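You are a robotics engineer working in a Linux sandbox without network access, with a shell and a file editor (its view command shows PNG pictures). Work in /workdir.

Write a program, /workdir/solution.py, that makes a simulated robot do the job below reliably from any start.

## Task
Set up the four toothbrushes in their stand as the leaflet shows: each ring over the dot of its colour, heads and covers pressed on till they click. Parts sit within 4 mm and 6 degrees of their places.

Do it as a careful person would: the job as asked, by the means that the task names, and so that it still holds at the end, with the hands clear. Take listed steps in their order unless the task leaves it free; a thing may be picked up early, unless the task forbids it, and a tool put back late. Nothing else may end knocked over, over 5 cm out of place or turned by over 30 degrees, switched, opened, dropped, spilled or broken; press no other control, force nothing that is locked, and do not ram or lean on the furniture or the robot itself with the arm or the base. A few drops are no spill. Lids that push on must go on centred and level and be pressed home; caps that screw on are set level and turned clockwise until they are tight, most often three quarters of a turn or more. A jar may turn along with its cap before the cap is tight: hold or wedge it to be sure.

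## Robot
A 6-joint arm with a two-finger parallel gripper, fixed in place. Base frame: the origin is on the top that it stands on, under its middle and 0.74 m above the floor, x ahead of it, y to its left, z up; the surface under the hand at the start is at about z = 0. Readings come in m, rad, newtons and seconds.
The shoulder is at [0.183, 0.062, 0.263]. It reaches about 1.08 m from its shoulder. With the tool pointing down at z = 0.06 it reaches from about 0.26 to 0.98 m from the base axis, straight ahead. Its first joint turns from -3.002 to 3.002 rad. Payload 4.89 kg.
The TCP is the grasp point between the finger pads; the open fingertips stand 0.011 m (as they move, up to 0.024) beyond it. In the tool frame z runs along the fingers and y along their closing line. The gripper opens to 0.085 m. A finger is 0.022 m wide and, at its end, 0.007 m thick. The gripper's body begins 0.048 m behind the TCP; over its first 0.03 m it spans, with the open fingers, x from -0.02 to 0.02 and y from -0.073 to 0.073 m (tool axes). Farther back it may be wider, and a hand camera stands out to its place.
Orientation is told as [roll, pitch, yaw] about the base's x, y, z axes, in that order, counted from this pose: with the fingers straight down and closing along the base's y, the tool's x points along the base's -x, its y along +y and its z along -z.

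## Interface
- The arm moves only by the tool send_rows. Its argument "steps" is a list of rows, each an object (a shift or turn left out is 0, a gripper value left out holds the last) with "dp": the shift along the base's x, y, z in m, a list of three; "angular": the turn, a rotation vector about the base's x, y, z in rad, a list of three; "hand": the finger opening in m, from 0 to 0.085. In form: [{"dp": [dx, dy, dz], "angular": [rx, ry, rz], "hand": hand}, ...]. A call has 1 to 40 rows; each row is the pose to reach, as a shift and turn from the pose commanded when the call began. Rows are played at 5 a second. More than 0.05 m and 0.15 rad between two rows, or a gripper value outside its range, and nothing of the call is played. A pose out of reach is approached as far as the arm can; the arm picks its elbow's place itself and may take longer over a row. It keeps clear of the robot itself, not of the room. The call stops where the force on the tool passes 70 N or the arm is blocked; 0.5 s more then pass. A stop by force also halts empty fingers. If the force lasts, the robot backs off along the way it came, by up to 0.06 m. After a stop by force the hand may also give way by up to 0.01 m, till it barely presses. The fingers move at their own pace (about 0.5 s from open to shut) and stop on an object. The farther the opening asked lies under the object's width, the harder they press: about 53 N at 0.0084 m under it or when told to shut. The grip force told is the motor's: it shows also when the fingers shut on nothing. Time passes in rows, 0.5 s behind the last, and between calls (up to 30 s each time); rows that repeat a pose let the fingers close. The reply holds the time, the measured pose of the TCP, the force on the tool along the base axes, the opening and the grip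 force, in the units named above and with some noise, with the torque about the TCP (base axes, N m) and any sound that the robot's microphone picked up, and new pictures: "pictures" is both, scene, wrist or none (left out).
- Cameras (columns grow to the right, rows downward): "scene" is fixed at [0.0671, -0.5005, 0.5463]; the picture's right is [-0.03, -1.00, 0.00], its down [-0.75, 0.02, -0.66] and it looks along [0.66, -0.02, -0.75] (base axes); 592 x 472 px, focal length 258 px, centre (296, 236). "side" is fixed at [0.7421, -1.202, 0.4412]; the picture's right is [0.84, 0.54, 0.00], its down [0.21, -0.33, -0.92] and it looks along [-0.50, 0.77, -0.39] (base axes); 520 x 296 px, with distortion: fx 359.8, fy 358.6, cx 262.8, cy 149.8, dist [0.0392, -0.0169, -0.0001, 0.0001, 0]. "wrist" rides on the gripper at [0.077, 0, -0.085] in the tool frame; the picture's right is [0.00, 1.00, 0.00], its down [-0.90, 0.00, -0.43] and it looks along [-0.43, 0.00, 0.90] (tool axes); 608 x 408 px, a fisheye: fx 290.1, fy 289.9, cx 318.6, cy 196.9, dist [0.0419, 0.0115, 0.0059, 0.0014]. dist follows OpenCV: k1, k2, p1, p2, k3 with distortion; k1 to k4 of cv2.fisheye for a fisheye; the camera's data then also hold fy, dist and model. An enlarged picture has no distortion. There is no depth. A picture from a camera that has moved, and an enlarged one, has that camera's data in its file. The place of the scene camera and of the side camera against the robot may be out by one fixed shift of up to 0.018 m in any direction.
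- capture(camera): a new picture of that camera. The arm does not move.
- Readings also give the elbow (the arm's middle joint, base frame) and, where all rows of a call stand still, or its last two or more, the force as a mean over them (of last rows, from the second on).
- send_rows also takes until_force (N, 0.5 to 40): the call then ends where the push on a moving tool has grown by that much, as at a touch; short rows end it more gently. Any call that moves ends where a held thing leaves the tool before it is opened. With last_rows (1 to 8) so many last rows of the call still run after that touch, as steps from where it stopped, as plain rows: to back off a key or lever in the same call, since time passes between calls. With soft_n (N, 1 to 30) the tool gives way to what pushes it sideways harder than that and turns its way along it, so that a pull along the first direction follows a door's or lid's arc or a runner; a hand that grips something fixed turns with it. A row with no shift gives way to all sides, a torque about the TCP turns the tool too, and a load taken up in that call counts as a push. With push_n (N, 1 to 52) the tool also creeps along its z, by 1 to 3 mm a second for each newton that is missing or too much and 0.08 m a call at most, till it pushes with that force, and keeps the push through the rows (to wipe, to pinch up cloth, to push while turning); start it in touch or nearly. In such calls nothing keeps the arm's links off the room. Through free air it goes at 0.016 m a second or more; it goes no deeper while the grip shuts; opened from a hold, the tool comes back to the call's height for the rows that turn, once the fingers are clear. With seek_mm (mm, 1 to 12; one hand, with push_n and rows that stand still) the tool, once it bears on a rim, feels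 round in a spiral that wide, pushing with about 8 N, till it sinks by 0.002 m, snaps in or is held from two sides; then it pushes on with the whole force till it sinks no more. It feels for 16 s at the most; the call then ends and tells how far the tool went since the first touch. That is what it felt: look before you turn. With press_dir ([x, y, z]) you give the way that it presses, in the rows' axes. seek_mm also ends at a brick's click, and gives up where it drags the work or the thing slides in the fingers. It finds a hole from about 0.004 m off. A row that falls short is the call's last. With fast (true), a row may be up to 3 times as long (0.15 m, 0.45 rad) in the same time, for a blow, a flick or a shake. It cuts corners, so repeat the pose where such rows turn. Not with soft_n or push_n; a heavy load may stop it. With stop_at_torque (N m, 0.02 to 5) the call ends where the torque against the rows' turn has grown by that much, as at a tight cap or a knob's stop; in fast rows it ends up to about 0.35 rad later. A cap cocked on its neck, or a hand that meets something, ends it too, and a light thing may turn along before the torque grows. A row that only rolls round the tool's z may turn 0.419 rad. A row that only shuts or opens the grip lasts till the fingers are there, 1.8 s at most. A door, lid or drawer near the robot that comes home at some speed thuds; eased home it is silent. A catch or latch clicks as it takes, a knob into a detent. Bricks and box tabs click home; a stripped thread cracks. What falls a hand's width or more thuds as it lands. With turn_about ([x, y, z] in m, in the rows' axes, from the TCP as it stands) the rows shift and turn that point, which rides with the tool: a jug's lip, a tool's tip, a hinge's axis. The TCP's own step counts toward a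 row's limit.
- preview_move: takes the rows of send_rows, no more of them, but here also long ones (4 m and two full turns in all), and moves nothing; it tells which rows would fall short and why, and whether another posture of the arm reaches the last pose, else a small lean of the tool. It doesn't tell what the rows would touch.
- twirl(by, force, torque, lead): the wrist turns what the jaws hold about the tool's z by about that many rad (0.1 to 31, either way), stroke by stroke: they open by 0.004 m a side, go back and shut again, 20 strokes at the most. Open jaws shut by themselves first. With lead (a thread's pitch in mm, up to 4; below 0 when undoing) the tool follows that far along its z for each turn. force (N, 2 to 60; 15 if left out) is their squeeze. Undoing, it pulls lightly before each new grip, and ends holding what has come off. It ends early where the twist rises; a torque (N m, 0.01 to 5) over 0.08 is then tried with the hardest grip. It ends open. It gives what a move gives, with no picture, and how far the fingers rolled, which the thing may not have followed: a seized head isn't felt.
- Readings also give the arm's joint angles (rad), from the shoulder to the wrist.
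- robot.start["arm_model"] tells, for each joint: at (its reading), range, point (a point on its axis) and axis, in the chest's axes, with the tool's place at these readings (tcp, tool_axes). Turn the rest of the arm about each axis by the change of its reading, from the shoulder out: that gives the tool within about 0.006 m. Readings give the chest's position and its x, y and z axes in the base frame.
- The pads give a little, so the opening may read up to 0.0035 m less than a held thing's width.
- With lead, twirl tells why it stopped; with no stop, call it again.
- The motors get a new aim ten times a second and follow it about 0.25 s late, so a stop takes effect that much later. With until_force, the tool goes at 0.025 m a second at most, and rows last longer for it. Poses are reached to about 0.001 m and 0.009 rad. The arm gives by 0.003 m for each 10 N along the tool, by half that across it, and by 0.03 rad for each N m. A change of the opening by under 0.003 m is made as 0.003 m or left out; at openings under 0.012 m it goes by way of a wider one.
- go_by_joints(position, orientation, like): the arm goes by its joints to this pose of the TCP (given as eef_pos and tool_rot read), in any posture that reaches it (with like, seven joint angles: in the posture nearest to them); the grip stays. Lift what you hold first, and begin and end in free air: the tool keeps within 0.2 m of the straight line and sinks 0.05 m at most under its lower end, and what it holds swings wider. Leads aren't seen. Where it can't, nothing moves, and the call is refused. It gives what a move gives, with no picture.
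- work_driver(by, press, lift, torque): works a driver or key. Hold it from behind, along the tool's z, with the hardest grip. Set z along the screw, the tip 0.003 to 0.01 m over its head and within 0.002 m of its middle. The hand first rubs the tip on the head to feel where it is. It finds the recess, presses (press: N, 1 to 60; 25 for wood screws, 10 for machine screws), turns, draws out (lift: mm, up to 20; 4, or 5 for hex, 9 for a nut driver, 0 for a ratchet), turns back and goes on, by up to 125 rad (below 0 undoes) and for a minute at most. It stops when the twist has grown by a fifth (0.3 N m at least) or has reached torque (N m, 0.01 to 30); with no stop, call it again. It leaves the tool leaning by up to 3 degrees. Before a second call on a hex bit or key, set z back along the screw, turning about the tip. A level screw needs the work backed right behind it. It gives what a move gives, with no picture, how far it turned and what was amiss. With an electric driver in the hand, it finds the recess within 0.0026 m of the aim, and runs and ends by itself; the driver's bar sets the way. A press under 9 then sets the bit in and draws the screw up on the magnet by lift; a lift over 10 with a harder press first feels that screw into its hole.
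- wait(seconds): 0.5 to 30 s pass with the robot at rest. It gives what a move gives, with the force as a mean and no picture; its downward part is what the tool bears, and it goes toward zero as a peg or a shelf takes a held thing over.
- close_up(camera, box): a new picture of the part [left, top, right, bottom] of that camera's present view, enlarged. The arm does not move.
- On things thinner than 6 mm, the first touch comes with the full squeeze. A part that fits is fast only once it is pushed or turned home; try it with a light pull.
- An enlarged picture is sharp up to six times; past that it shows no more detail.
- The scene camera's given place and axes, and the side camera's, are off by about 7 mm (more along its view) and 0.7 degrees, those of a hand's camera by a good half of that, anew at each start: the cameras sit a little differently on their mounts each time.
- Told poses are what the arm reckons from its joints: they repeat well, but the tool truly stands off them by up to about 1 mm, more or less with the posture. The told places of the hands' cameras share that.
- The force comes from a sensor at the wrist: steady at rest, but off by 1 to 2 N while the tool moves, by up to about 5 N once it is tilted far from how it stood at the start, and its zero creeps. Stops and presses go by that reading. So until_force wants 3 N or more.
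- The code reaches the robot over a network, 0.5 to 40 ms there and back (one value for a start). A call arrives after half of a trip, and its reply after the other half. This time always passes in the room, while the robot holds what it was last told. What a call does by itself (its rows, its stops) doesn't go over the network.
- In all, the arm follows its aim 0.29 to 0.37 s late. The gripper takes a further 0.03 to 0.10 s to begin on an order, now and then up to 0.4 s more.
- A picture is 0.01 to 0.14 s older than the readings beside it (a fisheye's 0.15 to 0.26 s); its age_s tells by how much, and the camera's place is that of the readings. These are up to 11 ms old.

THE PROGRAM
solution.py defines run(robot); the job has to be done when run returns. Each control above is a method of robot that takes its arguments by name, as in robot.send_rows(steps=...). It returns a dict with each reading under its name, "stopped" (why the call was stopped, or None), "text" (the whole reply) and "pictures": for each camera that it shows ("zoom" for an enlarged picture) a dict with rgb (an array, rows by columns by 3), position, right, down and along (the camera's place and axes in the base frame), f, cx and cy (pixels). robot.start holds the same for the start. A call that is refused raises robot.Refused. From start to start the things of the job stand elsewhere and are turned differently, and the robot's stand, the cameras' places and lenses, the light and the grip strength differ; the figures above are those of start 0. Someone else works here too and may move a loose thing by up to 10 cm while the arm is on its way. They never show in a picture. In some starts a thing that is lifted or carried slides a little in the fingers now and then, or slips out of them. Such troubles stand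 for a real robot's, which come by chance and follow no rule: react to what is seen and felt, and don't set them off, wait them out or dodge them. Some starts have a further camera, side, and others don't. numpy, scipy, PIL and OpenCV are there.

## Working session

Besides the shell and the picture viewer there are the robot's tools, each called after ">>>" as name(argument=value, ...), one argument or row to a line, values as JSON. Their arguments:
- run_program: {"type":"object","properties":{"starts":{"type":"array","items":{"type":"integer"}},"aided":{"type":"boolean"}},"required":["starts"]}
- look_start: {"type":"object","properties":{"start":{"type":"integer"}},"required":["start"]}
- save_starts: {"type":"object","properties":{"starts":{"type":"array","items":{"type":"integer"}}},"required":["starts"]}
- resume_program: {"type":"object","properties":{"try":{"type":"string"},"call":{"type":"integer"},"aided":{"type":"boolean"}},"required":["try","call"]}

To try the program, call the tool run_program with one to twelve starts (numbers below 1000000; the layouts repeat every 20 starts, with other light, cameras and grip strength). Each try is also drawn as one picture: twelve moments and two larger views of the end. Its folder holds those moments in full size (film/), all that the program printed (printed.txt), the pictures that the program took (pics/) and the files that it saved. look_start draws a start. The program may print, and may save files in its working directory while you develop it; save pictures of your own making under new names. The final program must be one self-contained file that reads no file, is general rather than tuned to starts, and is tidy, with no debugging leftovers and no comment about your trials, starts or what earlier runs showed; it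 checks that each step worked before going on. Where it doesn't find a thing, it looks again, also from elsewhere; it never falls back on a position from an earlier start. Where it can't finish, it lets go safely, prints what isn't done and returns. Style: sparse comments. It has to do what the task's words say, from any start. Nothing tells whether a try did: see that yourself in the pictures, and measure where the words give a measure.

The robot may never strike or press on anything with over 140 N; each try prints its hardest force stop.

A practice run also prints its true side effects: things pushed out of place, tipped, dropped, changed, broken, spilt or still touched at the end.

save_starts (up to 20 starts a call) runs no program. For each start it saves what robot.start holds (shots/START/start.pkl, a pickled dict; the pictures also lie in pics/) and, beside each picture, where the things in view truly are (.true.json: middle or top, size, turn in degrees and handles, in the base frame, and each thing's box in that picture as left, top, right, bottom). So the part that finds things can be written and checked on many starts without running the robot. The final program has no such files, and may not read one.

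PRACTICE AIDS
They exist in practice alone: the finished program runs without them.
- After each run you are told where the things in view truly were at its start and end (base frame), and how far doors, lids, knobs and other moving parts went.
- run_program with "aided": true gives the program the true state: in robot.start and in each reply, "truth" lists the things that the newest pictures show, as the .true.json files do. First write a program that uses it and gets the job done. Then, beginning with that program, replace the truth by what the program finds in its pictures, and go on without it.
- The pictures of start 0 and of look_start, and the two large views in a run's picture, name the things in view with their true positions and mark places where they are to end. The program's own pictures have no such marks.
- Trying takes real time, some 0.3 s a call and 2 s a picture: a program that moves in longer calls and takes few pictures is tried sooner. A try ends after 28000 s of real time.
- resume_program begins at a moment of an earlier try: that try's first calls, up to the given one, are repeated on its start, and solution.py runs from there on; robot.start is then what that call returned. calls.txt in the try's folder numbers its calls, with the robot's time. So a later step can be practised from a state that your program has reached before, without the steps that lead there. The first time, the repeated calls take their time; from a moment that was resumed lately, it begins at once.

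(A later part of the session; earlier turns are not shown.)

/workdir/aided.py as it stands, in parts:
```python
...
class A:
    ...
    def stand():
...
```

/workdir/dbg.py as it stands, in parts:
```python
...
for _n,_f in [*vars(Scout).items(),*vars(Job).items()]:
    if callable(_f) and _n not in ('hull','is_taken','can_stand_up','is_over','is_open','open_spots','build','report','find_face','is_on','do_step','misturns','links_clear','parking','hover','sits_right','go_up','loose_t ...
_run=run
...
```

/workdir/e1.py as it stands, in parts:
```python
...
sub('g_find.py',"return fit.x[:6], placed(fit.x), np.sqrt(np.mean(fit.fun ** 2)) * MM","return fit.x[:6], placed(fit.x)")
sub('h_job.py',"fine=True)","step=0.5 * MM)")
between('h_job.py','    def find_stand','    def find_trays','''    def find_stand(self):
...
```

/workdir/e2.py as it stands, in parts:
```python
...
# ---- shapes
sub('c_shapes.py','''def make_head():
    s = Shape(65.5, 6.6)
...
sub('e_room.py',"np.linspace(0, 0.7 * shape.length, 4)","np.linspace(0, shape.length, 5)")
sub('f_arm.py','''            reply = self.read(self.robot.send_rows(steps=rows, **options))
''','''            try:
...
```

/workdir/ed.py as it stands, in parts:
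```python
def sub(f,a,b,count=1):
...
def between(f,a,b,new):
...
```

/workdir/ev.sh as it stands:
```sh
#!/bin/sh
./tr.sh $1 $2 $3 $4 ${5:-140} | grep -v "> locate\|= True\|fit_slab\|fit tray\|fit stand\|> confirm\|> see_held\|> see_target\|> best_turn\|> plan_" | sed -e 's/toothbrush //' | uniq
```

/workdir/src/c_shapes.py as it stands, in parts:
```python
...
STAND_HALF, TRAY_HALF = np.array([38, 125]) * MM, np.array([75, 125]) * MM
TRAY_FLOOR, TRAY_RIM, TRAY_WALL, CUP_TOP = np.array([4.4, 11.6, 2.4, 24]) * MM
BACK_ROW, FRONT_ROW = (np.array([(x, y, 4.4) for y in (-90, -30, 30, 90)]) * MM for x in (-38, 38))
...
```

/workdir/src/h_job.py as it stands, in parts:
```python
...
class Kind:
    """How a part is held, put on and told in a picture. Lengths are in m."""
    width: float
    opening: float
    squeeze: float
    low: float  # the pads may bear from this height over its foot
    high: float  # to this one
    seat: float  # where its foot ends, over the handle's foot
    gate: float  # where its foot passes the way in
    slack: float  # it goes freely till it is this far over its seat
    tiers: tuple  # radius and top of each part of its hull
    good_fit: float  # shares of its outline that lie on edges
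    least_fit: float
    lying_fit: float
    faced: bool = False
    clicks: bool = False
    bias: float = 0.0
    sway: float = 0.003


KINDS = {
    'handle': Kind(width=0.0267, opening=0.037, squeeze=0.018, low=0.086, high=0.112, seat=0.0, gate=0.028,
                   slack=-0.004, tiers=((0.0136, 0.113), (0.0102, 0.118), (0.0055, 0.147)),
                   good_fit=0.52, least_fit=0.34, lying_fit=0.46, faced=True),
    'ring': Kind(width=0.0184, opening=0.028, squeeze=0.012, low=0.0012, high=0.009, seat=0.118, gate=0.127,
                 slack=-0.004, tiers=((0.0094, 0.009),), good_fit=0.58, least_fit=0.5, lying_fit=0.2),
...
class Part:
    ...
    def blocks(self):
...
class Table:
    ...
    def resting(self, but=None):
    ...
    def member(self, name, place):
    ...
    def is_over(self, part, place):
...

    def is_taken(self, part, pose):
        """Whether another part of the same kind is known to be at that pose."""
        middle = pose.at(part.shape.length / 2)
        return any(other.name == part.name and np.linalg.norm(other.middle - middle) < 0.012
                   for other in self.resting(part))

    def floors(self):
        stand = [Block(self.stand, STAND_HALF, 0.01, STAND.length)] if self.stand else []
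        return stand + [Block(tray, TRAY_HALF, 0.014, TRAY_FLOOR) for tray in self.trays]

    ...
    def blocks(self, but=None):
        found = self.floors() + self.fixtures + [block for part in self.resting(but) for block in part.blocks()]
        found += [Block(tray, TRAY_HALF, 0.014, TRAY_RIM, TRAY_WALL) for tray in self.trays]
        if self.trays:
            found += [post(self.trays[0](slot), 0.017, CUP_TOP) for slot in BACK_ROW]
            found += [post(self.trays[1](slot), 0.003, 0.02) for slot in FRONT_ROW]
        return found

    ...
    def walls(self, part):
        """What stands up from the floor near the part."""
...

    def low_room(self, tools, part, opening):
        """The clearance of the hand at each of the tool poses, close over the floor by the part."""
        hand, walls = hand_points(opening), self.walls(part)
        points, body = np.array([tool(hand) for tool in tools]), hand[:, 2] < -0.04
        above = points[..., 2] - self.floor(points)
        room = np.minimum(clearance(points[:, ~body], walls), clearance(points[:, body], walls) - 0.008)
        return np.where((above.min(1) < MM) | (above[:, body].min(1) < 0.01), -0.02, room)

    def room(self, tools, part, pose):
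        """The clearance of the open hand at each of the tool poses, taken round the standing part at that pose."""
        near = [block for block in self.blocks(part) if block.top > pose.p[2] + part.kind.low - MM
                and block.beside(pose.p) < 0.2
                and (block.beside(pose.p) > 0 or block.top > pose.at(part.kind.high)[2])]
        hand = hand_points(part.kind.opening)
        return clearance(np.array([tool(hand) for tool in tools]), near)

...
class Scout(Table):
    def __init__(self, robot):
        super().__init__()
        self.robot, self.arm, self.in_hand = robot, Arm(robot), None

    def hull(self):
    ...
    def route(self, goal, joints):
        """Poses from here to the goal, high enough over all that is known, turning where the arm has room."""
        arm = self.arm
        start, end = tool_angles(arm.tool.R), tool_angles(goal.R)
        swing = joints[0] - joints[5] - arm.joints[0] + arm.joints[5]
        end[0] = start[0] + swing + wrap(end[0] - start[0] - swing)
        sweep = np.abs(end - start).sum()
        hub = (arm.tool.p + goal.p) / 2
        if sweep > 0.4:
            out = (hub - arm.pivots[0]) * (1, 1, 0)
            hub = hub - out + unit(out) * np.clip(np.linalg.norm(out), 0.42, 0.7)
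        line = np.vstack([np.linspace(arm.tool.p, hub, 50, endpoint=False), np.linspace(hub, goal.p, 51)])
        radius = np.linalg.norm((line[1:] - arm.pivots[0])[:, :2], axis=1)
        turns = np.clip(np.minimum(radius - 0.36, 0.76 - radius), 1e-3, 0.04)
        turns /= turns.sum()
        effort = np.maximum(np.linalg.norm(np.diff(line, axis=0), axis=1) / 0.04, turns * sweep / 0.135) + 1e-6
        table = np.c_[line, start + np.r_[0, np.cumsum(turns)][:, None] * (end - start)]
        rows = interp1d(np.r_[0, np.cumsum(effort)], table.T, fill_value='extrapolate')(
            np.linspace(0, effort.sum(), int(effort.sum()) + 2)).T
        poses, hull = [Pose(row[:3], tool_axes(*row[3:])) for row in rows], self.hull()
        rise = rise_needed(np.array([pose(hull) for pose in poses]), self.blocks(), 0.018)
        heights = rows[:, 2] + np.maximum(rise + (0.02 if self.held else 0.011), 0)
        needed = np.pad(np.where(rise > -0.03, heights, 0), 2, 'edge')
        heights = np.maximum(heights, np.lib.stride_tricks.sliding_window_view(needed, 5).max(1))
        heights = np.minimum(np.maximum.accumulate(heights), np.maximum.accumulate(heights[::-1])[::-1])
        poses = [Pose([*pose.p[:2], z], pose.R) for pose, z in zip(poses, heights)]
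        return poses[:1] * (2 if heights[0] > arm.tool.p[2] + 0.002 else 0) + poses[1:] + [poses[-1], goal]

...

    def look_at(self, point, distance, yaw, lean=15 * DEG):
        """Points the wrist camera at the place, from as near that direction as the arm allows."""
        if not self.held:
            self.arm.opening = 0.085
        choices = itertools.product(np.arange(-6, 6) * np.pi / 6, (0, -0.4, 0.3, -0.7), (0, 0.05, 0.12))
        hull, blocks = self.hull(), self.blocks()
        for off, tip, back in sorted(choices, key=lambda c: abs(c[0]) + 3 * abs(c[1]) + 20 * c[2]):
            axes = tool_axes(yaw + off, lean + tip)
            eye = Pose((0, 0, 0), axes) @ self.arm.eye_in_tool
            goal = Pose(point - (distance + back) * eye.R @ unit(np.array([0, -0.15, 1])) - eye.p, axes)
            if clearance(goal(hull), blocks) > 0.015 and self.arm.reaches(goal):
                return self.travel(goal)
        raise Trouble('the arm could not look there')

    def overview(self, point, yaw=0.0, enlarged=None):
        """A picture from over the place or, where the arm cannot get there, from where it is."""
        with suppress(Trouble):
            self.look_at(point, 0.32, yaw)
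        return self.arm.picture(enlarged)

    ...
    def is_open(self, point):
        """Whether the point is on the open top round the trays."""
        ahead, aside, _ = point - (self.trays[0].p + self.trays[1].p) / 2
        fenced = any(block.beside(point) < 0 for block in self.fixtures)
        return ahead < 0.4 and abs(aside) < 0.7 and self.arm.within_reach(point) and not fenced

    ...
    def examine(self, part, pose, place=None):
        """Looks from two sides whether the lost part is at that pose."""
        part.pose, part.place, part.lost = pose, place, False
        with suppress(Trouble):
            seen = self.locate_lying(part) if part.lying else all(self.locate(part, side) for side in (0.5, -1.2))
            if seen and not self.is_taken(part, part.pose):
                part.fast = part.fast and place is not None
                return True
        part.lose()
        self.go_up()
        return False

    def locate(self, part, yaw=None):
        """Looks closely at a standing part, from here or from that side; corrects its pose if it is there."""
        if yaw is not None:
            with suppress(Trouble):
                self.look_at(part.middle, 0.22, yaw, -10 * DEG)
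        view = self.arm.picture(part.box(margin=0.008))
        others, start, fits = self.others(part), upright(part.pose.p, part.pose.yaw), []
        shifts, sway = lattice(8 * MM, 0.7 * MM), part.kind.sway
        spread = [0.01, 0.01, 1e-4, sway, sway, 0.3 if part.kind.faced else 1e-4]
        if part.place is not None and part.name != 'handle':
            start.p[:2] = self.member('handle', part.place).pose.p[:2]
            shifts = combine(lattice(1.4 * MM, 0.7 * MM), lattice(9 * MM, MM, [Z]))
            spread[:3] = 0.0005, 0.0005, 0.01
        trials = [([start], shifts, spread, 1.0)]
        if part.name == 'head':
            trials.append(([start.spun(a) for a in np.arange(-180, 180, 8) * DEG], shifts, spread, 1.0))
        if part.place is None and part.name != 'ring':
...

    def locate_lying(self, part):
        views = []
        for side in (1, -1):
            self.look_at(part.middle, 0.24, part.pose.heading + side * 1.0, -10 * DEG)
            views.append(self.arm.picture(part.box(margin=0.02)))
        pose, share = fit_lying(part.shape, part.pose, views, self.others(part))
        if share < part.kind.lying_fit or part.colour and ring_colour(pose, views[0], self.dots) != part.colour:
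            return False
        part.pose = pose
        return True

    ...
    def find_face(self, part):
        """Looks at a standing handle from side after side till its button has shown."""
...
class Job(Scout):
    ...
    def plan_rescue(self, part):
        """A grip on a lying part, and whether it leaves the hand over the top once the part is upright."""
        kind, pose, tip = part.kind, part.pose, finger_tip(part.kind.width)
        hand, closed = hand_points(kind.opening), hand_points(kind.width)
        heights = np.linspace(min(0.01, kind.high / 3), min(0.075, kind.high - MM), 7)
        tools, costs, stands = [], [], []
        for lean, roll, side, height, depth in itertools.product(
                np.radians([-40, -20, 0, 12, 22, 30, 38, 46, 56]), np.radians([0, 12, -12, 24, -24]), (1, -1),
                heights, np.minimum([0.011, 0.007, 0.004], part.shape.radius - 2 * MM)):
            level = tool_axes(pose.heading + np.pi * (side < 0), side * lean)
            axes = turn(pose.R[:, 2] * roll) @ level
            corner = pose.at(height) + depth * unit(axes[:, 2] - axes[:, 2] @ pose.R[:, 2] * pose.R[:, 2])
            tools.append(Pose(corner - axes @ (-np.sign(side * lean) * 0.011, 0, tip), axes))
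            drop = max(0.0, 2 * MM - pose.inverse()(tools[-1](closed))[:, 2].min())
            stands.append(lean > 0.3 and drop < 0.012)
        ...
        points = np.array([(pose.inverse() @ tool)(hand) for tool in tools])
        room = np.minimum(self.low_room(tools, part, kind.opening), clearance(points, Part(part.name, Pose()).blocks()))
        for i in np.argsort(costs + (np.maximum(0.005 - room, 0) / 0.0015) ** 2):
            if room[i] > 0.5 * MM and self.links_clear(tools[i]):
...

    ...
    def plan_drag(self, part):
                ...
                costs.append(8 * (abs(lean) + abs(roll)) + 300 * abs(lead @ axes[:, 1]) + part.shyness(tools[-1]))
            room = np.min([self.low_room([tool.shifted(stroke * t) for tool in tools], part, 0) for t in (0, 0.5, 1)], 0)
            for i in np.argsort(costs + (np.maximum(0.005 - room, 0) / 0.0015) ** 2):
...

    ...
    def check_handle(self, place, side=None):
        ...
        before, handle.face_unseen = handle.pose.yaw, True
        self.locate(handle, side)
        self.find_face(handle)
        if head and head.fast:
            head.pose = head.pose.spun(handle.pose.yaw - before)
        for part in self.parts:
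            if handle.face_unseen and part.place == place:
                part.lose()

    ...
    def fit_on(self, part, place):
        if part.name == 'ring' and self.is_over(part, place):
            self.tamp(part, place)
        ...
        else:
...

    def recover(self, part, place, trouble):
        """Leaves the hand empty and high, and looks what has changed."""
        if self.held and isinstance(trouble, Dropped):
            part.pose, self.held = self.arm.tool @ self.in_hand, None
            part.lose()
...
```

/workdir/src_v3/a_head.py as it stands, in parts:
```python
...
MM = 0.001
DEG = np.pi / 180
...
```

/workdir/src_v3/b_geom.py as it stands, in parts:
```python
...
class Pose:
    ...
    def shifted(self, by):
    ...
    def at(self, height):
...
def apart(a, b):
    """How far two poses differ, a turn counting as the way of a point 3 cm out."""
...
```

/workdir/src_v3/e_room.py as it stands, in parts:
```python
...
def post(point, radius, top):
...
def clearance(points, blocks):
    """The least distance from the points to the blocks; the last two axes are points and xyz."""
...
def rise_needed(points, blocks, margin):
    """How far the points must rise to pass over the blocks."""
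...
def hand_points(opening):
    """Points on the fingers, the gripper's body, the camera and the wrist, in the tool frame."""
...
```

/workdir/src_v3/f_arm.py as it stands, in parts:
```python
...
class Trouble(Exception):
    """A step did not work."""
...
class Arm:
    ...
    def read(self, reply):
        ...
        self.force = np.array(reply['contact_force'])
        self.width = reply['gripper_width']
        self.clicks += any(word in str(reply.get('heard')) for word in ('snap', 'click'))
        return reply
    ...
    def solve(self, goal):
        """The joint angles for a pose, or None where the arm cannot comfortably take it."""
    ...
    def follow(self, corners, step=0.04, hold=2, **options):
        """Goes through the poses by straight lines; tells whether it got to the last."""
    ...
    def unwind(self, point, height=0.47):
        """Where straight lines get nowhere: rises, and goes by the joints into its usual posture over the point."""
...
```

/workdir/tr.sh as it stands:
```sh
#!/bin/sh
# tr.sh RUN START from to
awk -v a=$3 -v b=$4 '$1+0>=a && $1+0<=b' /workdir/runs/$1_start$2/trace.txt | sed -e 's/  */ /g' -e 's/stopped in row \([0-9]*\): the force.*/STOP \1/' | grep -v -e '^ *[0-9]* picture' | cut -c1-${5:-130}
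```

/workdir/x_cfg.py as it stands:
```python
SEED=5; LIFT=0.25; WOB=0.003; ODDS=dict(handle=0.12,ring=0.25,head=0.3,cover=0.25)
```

```bash
cd /workdir; F='candidates .*ring\|button\|fit ring\|^ *[0-9]* = \[\|fit stem\|w 85\|> install\|find_rings\|check_handle\|fit handle'; ./ev.sh 032 15 390 462 150 | grep -v "$F" | head -75
```

```text
393 fit head [ 347.8 -323.6 10.8] yaw 81.1 tilt 91.0 share 0.52 | err [ 0.3 0.6 -0.7] yaw 88.1 (tilt 91)
393 > stand_up head
393 ! HemmedIn('there is no way to take hold of it')
393 > recover head 2 there is no way to take hold of it
393 > drag head
393 = (<<run_path>.Pose object at 0x7fce4aea5d30>, array([-0., -0., 0.]))
395 . 5 rows [ 343.5 -317.3 242. ] F [ 0.3 -0.6 -0.5] w 0.0 
396 . 4 rows [ 344.3 -317.4 101.3] F [ 0.8 -0.4 0.4] w 0.0 
397 . 11 rows [ 344.3 -317.6 49.1] F [ 0.5 -0.1 0.8] w 0.0 
398 . 9 rows [ 344.4 -317.2 43.3] F [ 0.3 -0.2 1. ] w 0.0 
399 NEW travel cover [ 238. -296. 47.] 84.0 0
399 NEW sonic brush head [ 309. -326. 11.] 82.0 90
399 . 11 rows [ 332. -339.8 41. ] F [1.8 0.2 4.1] w 0.0 
400 . 5 rows [ 331.7 -338.7 237.6] F [ 0.6 -0.5 0.3] w 0.0 
400 > review
408 > fit_on head 2
408 > search_for head 2
408 > examine head
414 fit head [ 342. -331.4 10. ] yaw -97.9 tilt 89.6 share 0.46 | err [ 0.6 1.1 -0.8] yaw 88.1 (tilt 90)
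414 > stand_up head
414 = (<<run_path>.Pose object at 0x7fce4ae9eed0>, np.False_)
416 > grasp head
417 . 7 rows [ 331.8 -329.8 101.2] F [ 0.4 -0.5 0.5] w 24.5 
418 . 16 rows [ 331.7 -330.1 30.1] F [0.1 0.3 1.1] w 24.5 
419 NEW travel cover [ 240. -291. 47.] 82.0 0
419 NEW travel cover [ 247. -231. 47.] 83.0 0
419 NEW travel cover [ 254. -170. 47.] 88.0 0
419 NEW sonic brush head [ 339. -122. 37.] 76.0 0
419 . 3 rows [ 331.7 -330.1 30.1] F [ 0.4 -0.2 0.8] w 16.1 
420 . 3 rows [ 331.7 -330.1 30.1] F [0.1 0.3 1.3] w 24.0 
420 ! Trouble('the fingers did not close on it')
420 > recover head 2 the fingers did not close on it
421 . 6 rows [ 331.7 -329.9 239.1] F [ 0.1 0. -0.1] w 24.0 
421 > review
429 > fit_on head 2
435 fit head [ 341.8 -329.2 10.2] yaw -99.3 tilt 90.1 share 0.49 | err [ 0.5 1.1 -0.8] yaw 114.7 (tilt 90)
435 > stand_up head
435 = (<<run_path>.Pose object at 0x7fce4aec36b0>, np.False_)
437 > grasp head
438 . 7 rows [ 331.4 -327.6 101.7] F [ 0. -0.1 0.7] w 24.5 
439 . 16 rows [ 331.5 -327.8 30.2] F [ 0. -0.3 1.3] w 24.5 
440 . 3 rows [ 331.5 -327.8 30.2] F [ 0. -0.3 1.2] w 16.1 
441 NEW travel cover [ 257. -167. 47.] 88.0 0
441 . 3 rows [ 331.5 -327.8 30.2] F [-0.1 -0.1 1.1] w 24.0 
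441 ! Trouble('the fingers did not close on it')
441 > recover head 2 the fingers did not close on it
442 . 6 rows [ 332.3 -327.4 238.9] F [ 0.8 -0.3 -0.2] w 24.0 
442 > review
450 > fit_on head 2
456 fit head [ 341.4 -327.1 10.5] yaw -99.9 tilt 89.6 share 0.51 | err [ 0.1 1.5 -0.2] yaw 91.1 (tilt 90)
456 > stand_up head
456 ! HemmedIn('there is no way to take hold of it')
456 > recover head 2 there is no way to take hold of it
456 > drag head
456 = (<<run_path>.Pose object at 0x7fce4aed03b0>, array([-0., -0., -0.]))
458 . 21 rows [ 333. -328.1 239.2] F [-0.3 -0.2 0.6] w 0.0 
459 . 7 rows [ 337.7 -324.9 241.5] F [ 0.2 -0.3 0.2] w 0.0 
460 . 4 rows [ 337.3 -324.1 102.1] F [0.3 0. 1. ] w 0.0 
461 . 11 rows [ 337.4 -324.4 48.5] F [ 0.2 -0.2 0.8] w 0.0 
462 . 9 rows [ 337.5 -324.3 41.3] F [0.1 0.1 0.9] w 0.0 
```

```bash
cd /workdir; cat > /tmp/e.py <<'EOF'
from ed import *
H='h_job.py'
between(H,'    def is_taken(','    def floors(','''    def bodies(self, but=None):
        """The parts' hulls. A lost part may still be on its brush."""
        return [block for part in self.parts if part is not self.held and part is not but
                and (part.place is not None or not part.lost) for block in part.blocks()]

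    def is_taken(self, part, pose):
        """Whether another part is known to be where the pose would put this one."""
        return clearance(pose.at(part.shape.length / 2)[None], self.bodies(part)) < 0

''')
sub(H,"self.floors() + self.fixtures + [block for part in self.resting(but) for block in part.blocks()]","self.floors() + self.fixtures + self.bodies(but)")
sub(H,'''    bias: float = 0.0
    sway: float = 0.003
''','''    bias: float = 0.0
    sway: float = 0.003

    @property
    def hand(self):
        """Points on the open hand, and on the fingertips once they have closed on the part."""
        closed = hand_points(self.width + 2 * MM)
        return np.vstack([hand_points(self.opening), closed[closed[:, 2] > 0.015]])
''')
sub(H,'''    def low_room(self, tools, part, opening):''','''    def low_room(self, tools, part, hand):''')
sub(H,'''        hand, walls = hand_points(opening), self.walls(part)
''','''        walls = self.walls(part)
''')
sub(H,'''        hand = hand_points(part.kind.opening)
        return clearance(np.array([tool(hand) for tool in tools]), near)''','''        hand = part.kind.hand
        return clearance(np.array([tool(hand) for tool in tools]), near)''')
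sub(H,'self.low_room(tools, part, kind.opening)','self.low_room(tools, part, kind.hand)',2)
sub(H,'for tool in tools], part, 0) for t in (0, 0.5, 1)], 0)','for tool in tools], part, hand_points(0))\n                           for t in (0, 0.5, 1)], 0)')
sub(H,'''        self.robot, self.arm, self.in_hand = robot, Arm(robot), None
''','''        self.robot, self.arm, self.in_hand, self.wary = robot, Arm(robot), None, False
''')
sub(H,'''"""Poses from here to the goal, high enough over all that is known, turning where the arm has room."""''','''"""Poses from here to over the goal, clear of all that is known, turning where the arm has room."""''')
sub(H,'''        rise = rise_needed(np.array([pose(hull) for pose in poses]), self.blocks(), 0.018)
''','''        unknown = [post(hub, 2, TALLEST)] if any(part.lost for part in self.parts) else []
        rise = rise_needed(np.array([pose(hull) for pose in poses]), self.blocks() + unknown, 0.018)
''')
between(H,'''        return poses[:1] * (2 if''','''    def look_at(''','''        return poses[:1] * (2 if heights[0] > arm.tool.p[2] + 0.002 else 0) + poses[1:] + poses[-1:]

    def travel(self, goal):
        """Once something has gone wrong, the hand feels its way down."""
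        arm, joints = self.arm, self.arm.solve(goal)
        if apart(goal, arm.tool) < 0.006 and arm.follow([goal], hold=0):
            return
        for attempt in range(0 if joints is None else 3):
            if attempt == 2 and self.stand:
                arm.unwind(self.stand.p)
            route = self.route(goal, joints)
            if self.wary and route[-1].p[2] > goal.p[2] + 0.008:
                there = arm.follow(route, step=0.045, hold=0) and arm.follow([goal], step=0.01, hold=1, until_force=8)
            else:
                there = arm.follow(route + [goal], step=0.045, hold=1)
            if there:
                return
            if arm.stopped:
                raise Trouble('the hand met something on its way')
        raise Trouble('the arm could not get there')

    def go_up(self):
        """Straight up, over anything that may stand where it is not known to."""
        rise = TALLEST + 0.01 - self.arm.tool(self.hull())[:, 2].min()
        if rise > 0:
            self.arm.follow([self.arm.tool.shifted(Z * rise)], hold=0)

''')
sub('c_shapes.py','TRAY_FLOOR, TRAY_RIM, TRAY_WALL, CUP_TOP = np.array([4.4, 11.6, 2.4, 24]) * MM','TRAY_FLOOR, TRAY_RIM, TRAY_WALL, CUP_TOP, TALLEST = np.array([4.4, 11.6, 2.4, 24, 208]) * MM')
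sub('f_arm.py',"        self.width = reply['gripper_width']\n","        self.width, self.stopped = reply['gripper_width'], reply.get('stopped')\n")
sub(H,'return ahead < 0.4 and abs(aside)','return abs(ahead) < 0.4 and abs(aside)')
sub(H,'''            seen = self.locate_lying(part) if part.lying else all(self.locate(part, side) for side in (0.5, -1.2))
            if seen and not self.is_taken(part, part.pose):
''','''            seen = self.locate_lying(part) if part.lying else self.locate_twice(part)
            if seen and (place is not None or not self.is_taken(part, part.pose)):
''')
sub(H,'''            with suppress(Trouble):
                self.look_at(part.middle, 0.22, yaw, -10 * DEG)
''','''            try:
                self.look_at(part.middle, 0.22, yaw, -10 * DEG)
            except Trouble:
                return False
''')
sub(H,'''    def locate_lying(self, part):''','''    def locate_twice(self, part):
        """Whether looks from two sides agree on a standing part."""
        if not self.locate(part, 0.5):
            return False
        first = part.middle
        return self.locate(part, -1.2) and np.linalg.norm(part.middle - first) < 0.004

    def locate_lying(self, part):''')
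sub(H,'''        self.locate(handle, side)
        self.find_face(handle)
''','''        seen = self.locate(handle, side)
        self.find_face(handle)
''')
sub(H,'if handle.face_unseen and part.place == place:','if not seen and handle.face_unseen and part.place == place:')
sub(H,"if part.name == 'ring' and self.is_over(part, place):","if part.name == 'ring' and self.is_over(part, place) and not self.member('head', place):")
sub(H,'''        """Leaves the hand empty and high, and looks what has changed."""
''','''        """Leaves the hand empty and high, and looks what has changed."""
        self.wary = True
''')
EOF
sed -i "s/('hull','is_taken',/('hull','bodies','is_taken',/" dbg.py; ./go.sh "dbg.py x_cfg.py x_drop.py"; F='candidates .*ring\|button\|^ *[0-9]* = \[\|fit stem\|w 85\|> install\|find_rings\|check_handle\|fit handle'; ./ev.sh 032 15 126 188 130 | grep -v "$F" | grep -v "share 0.[01]" | head -70
```

```text
built
127 . 17 rows [ 330.4 -212.2 229.8] F [ 0.6 -0.3 0.3] w 84.7 
129 . 16 rows [ 384.5 -705. 219.2] F [ 1. 0.4 -0.1] w 84.7 
131 . 12 rows [ 379.6 -823.6 218.1] F [0.7 0.4 0.1] w 84.7 
132 fit ring [ 353.3 -739.4 4.4] yaw 0.0 tilt 0.0 share 0.52 | err [-0.7 0.6 -3.5] yaw 30.0 (tilt 23)
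132 fit ring [ 301.7 -857.6 4.4] yaw -0.0 tilt 0.0 share 0.84 | err [-0.3 0.4 0.5] yaw 13.0 (tilt 0)
132 fit ring [ 341.9 -682.2 4.4] yaw 0.0 tilt 0.0 share 0.83 | err [-0.1 0.8 0.6] yaw 13.0 (tilt 0)
132 fit ring [ 359.5 -824. 0. ] yaw 0.0 tilt 0.0 share 0.80 | err [0.5 0. 0.2] yaw 107.0 (tilt 0)
133 . 15 rows [ 258.2 -482.9 207.8] F [ 0.7 -0.9 0.4] w 84.7 
134 > fit_on bluering 0
134 > pick bluering
134 = grip [-5.8 1.6 25.6] [165. 0. 0.]
135 . 21 rows [ 300.6 -603.1 143.3] F [ 0. -0.1 0.2] w 28.3 
136 . 19 rows [ 347.9 -738. 70. ] F [0. 0.1 0.7] w 28.3 
137 fit ring [ 353.1 -738.8 4.4] yaw 0.0 tilt 0.0 share 0.39 | err [-0.9 1.2 -3.4] yaw 30.0 (tilt 23)
137 = False
139 fit ring [ 353.7 -740.5 4.4] yaw 0.0 tilt 0.0 share 0.25 | err [-0.3 -0.5 -3.5] yaw 30.0 (tilt 23)
139 = False
139 ! Trouble('it is not where it was')
139 > recover bluering 0 it is not where it was
140 > review
150 fit ring [ 353.3 -739.2 4.4] yaw 0.0 tilt 0.0 share 0.52 | err [-0.7 0.8 -3.4] yaw 30.0 (tilt 23)
150 fit ring [ 301. -857.2 4.4] yaw 0.0 tilt 0.0 share 0.77 | err [-1. 0.8 0.5] yaw 13.0 (tilt 0)
150 fit ring [ 342.5 -682. 4.4] yaw -0.0 tilt 0.0 share 0.83 | err [0.5 1. 0.6] yaw 13.0 (tilt 0)
150 fit ring [ 358.9 -824. 0. ] yaw 0.0 tilt 0.0 share 0.73 | err [-0.1 -0. 0.2] yaw 107.0 (tilt 0)
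152 > fit_on bluering 0
152 > pick bluering
152 = grip [-5.8 1.6 25.6] [165. 0. 0.]
153 . 21 rows [ 300.3 -602.6 142.8] F [-0.4 1. 0.3] w 27.6 
154 NEW blue marker ring [ 295. -691. 8.] 57.0 0
154 . 19 rows [ 347.6 -737.8 70. ] F [-0.1 0.1 0.2] w 27.6 
155 = False
157 = False
157 ! Trouble('it is not where it was')
157 > recover bluering 0 it is not where it was
158 > review
168 fit ring [ 295. -690.4 4.4] yaw 0.0 tilt 0.0 share 0.82 | err [0. 0.6 0.5] yaw 33.0 (tilt 0)
168 fit ring [ 301.7 -857.6 4.4] yaw -0.0 tilt 0.0 share 0.87 | err [-0.3 0.4 0.5] yaw 13.0 (tilt 0)
168 fit ring [ 342. -682.2 4.4] yaw -0.0 tilt 0.0 share 0.85 | err [0. 0.8 0.6] yaw 13.0 (tilt 0)
168 fit ring [ 359.2 -824. 0. ] yaw -0.0 tilt 0.0 share 0.81 | err [0.2 0. 0.2] yaw 107.0 (tilt 0)
170 > fit_on bluering 0
170 > pick bluering
170 = grip [ 0. 0. 25.6] [135. 0. 0.]
171 . 21 rows [ 277.6 -592.2 136.5] F [0.3 0.8 0.4] w 27.6 
172 . 22 rows [ 295.5 -690.7 70.2] F [0.3 0.2 0.7] w 27.6 
173 fit ring [ 295.3 -691. 4.4] yaw 0.0 tilt 0.0 share 0.83 | err [0.3 0. 0.5] yaw 33.0 (tilt 0)
173 > grasp bluering
174 . 1 rows [ 295.5 -690.7 70.4] F [0.3 0.1 0.7] w 27.6 
175 . 10 rows [ 294.9 -691.1 29.6] F [0.4 0.1 0.6] w 27.6 
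176 . 3 rows [ 294.9 -691.2 29.7] F [0.5 0.2 1. ] w 18.0 
176 > put bluering 0
177 . 4 rows [ 294.8 -691.6 69.5] F [ 0.4 -0.1 -0.4] w 18.0 
177 > carry bluering 0
177 = 1.9199
178 . 12 rows [ 261. -473.4 188.8] F [0.4 0. 0.2] w 18.0 
179 fit ring [ 261.7 -473.1 163.5] yaw 0.0 tilt 0.4 share 0.72 | err [ 0.7 -0.1 0.7] yaw 33.0 (tilt 0)
179 = 0.0008
179 > enter bluering
180 . 3 rows [ 260.9 -474.5 162.1] F [0.8 0. 1. ] w 18.0 
181 . 2 rows [ 262.1 -474.6 161.8] F [0.1 0. 0.4] w 18.0 
182 . 2 rows [ 262.1 -474.7 161.8] F [ 0.5 -0.1 0.5] w 18.0 
183 . 2 rows [ 261.1 -474.6 161.7] F [ 0.2 -0.2 0.6] w 18.0 
184 . 2 rows [ 261.2 -474.7 155.7] F [0.2 0.1 0.6] w 18.0 
185 . 5 rows [ 261. -475.3 151.9] F [0.6 0.2 1.1] w 18.0 STOP 5
185 > release
186 . 3 rows [ 261. -475.3 151.9] F [0.5 0.2 0. ] w 28.1 
187 . 4 rows [ 261.1 -475. 191.5] F [ 0.4 0. -0.2] w 28.1 
```

```bash
cd /workdir && ls && wc -l src/*.py && cat build.py go.sh x_cfg.py
```

```text
aided.py
base.py
bt.py
bt2.py
bt3.py
bt4.py
bt5.py
build.py
cal.py
ct.py
ct2.py
dbg.py
dev.py
dims.py
dt.py
dt2.py
dt3.py
e1.py
e2.py
e3.py
e4.py
ed.py
ev.sh
geo.py
go.sh
held.py
mont.py
pics
plan.py
prof.py
runs
sh.py
shots
sl.py
solution.py
src
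src_v1
src_v2
src_v3
start0
summ.py
t1.py
t10.py
t11.py
t12.py
t2.py
t3.py
t4.py
t5.py
t6.py
t7.py
t8.py
t9.py
tab.py
tl.py
tr.sh
trace.txt
tv.py
v
vis.py
x1.py
x2.py
x_cfg.py
x_drop.py
x_hand.py
   15 src/a_head.py
   87 src/b_geom.py
  112 src/c_shapes.py
  217 src/d_view.py
   57 src/e_room.py
  169 src/f_arm.py
  159 src/g_find.py
 1030 src/h_job.py
 1846 total
import glob,sys
src=''.join(open(f).read() for f in sorted(glob.glob('/workdir/src/[a-h]_*.py')))
for extra in sys.argv[1:]: src+='\n\n'+open(extra).read()
open('/workdir/solution.py','w').write(src)
#!/bin/sh
cd /workdir; PYTHONPATH=/workdir python3 /tmp/e.py && python3 build.py ${1:-dbg.py} && python3 -c "import solution" && echo built
SEED=5; LIFT=0.25; WOB=0.003; ODDS=dict(handle=0.12,ring=0.25,head=0.3,cover=0.25)
```

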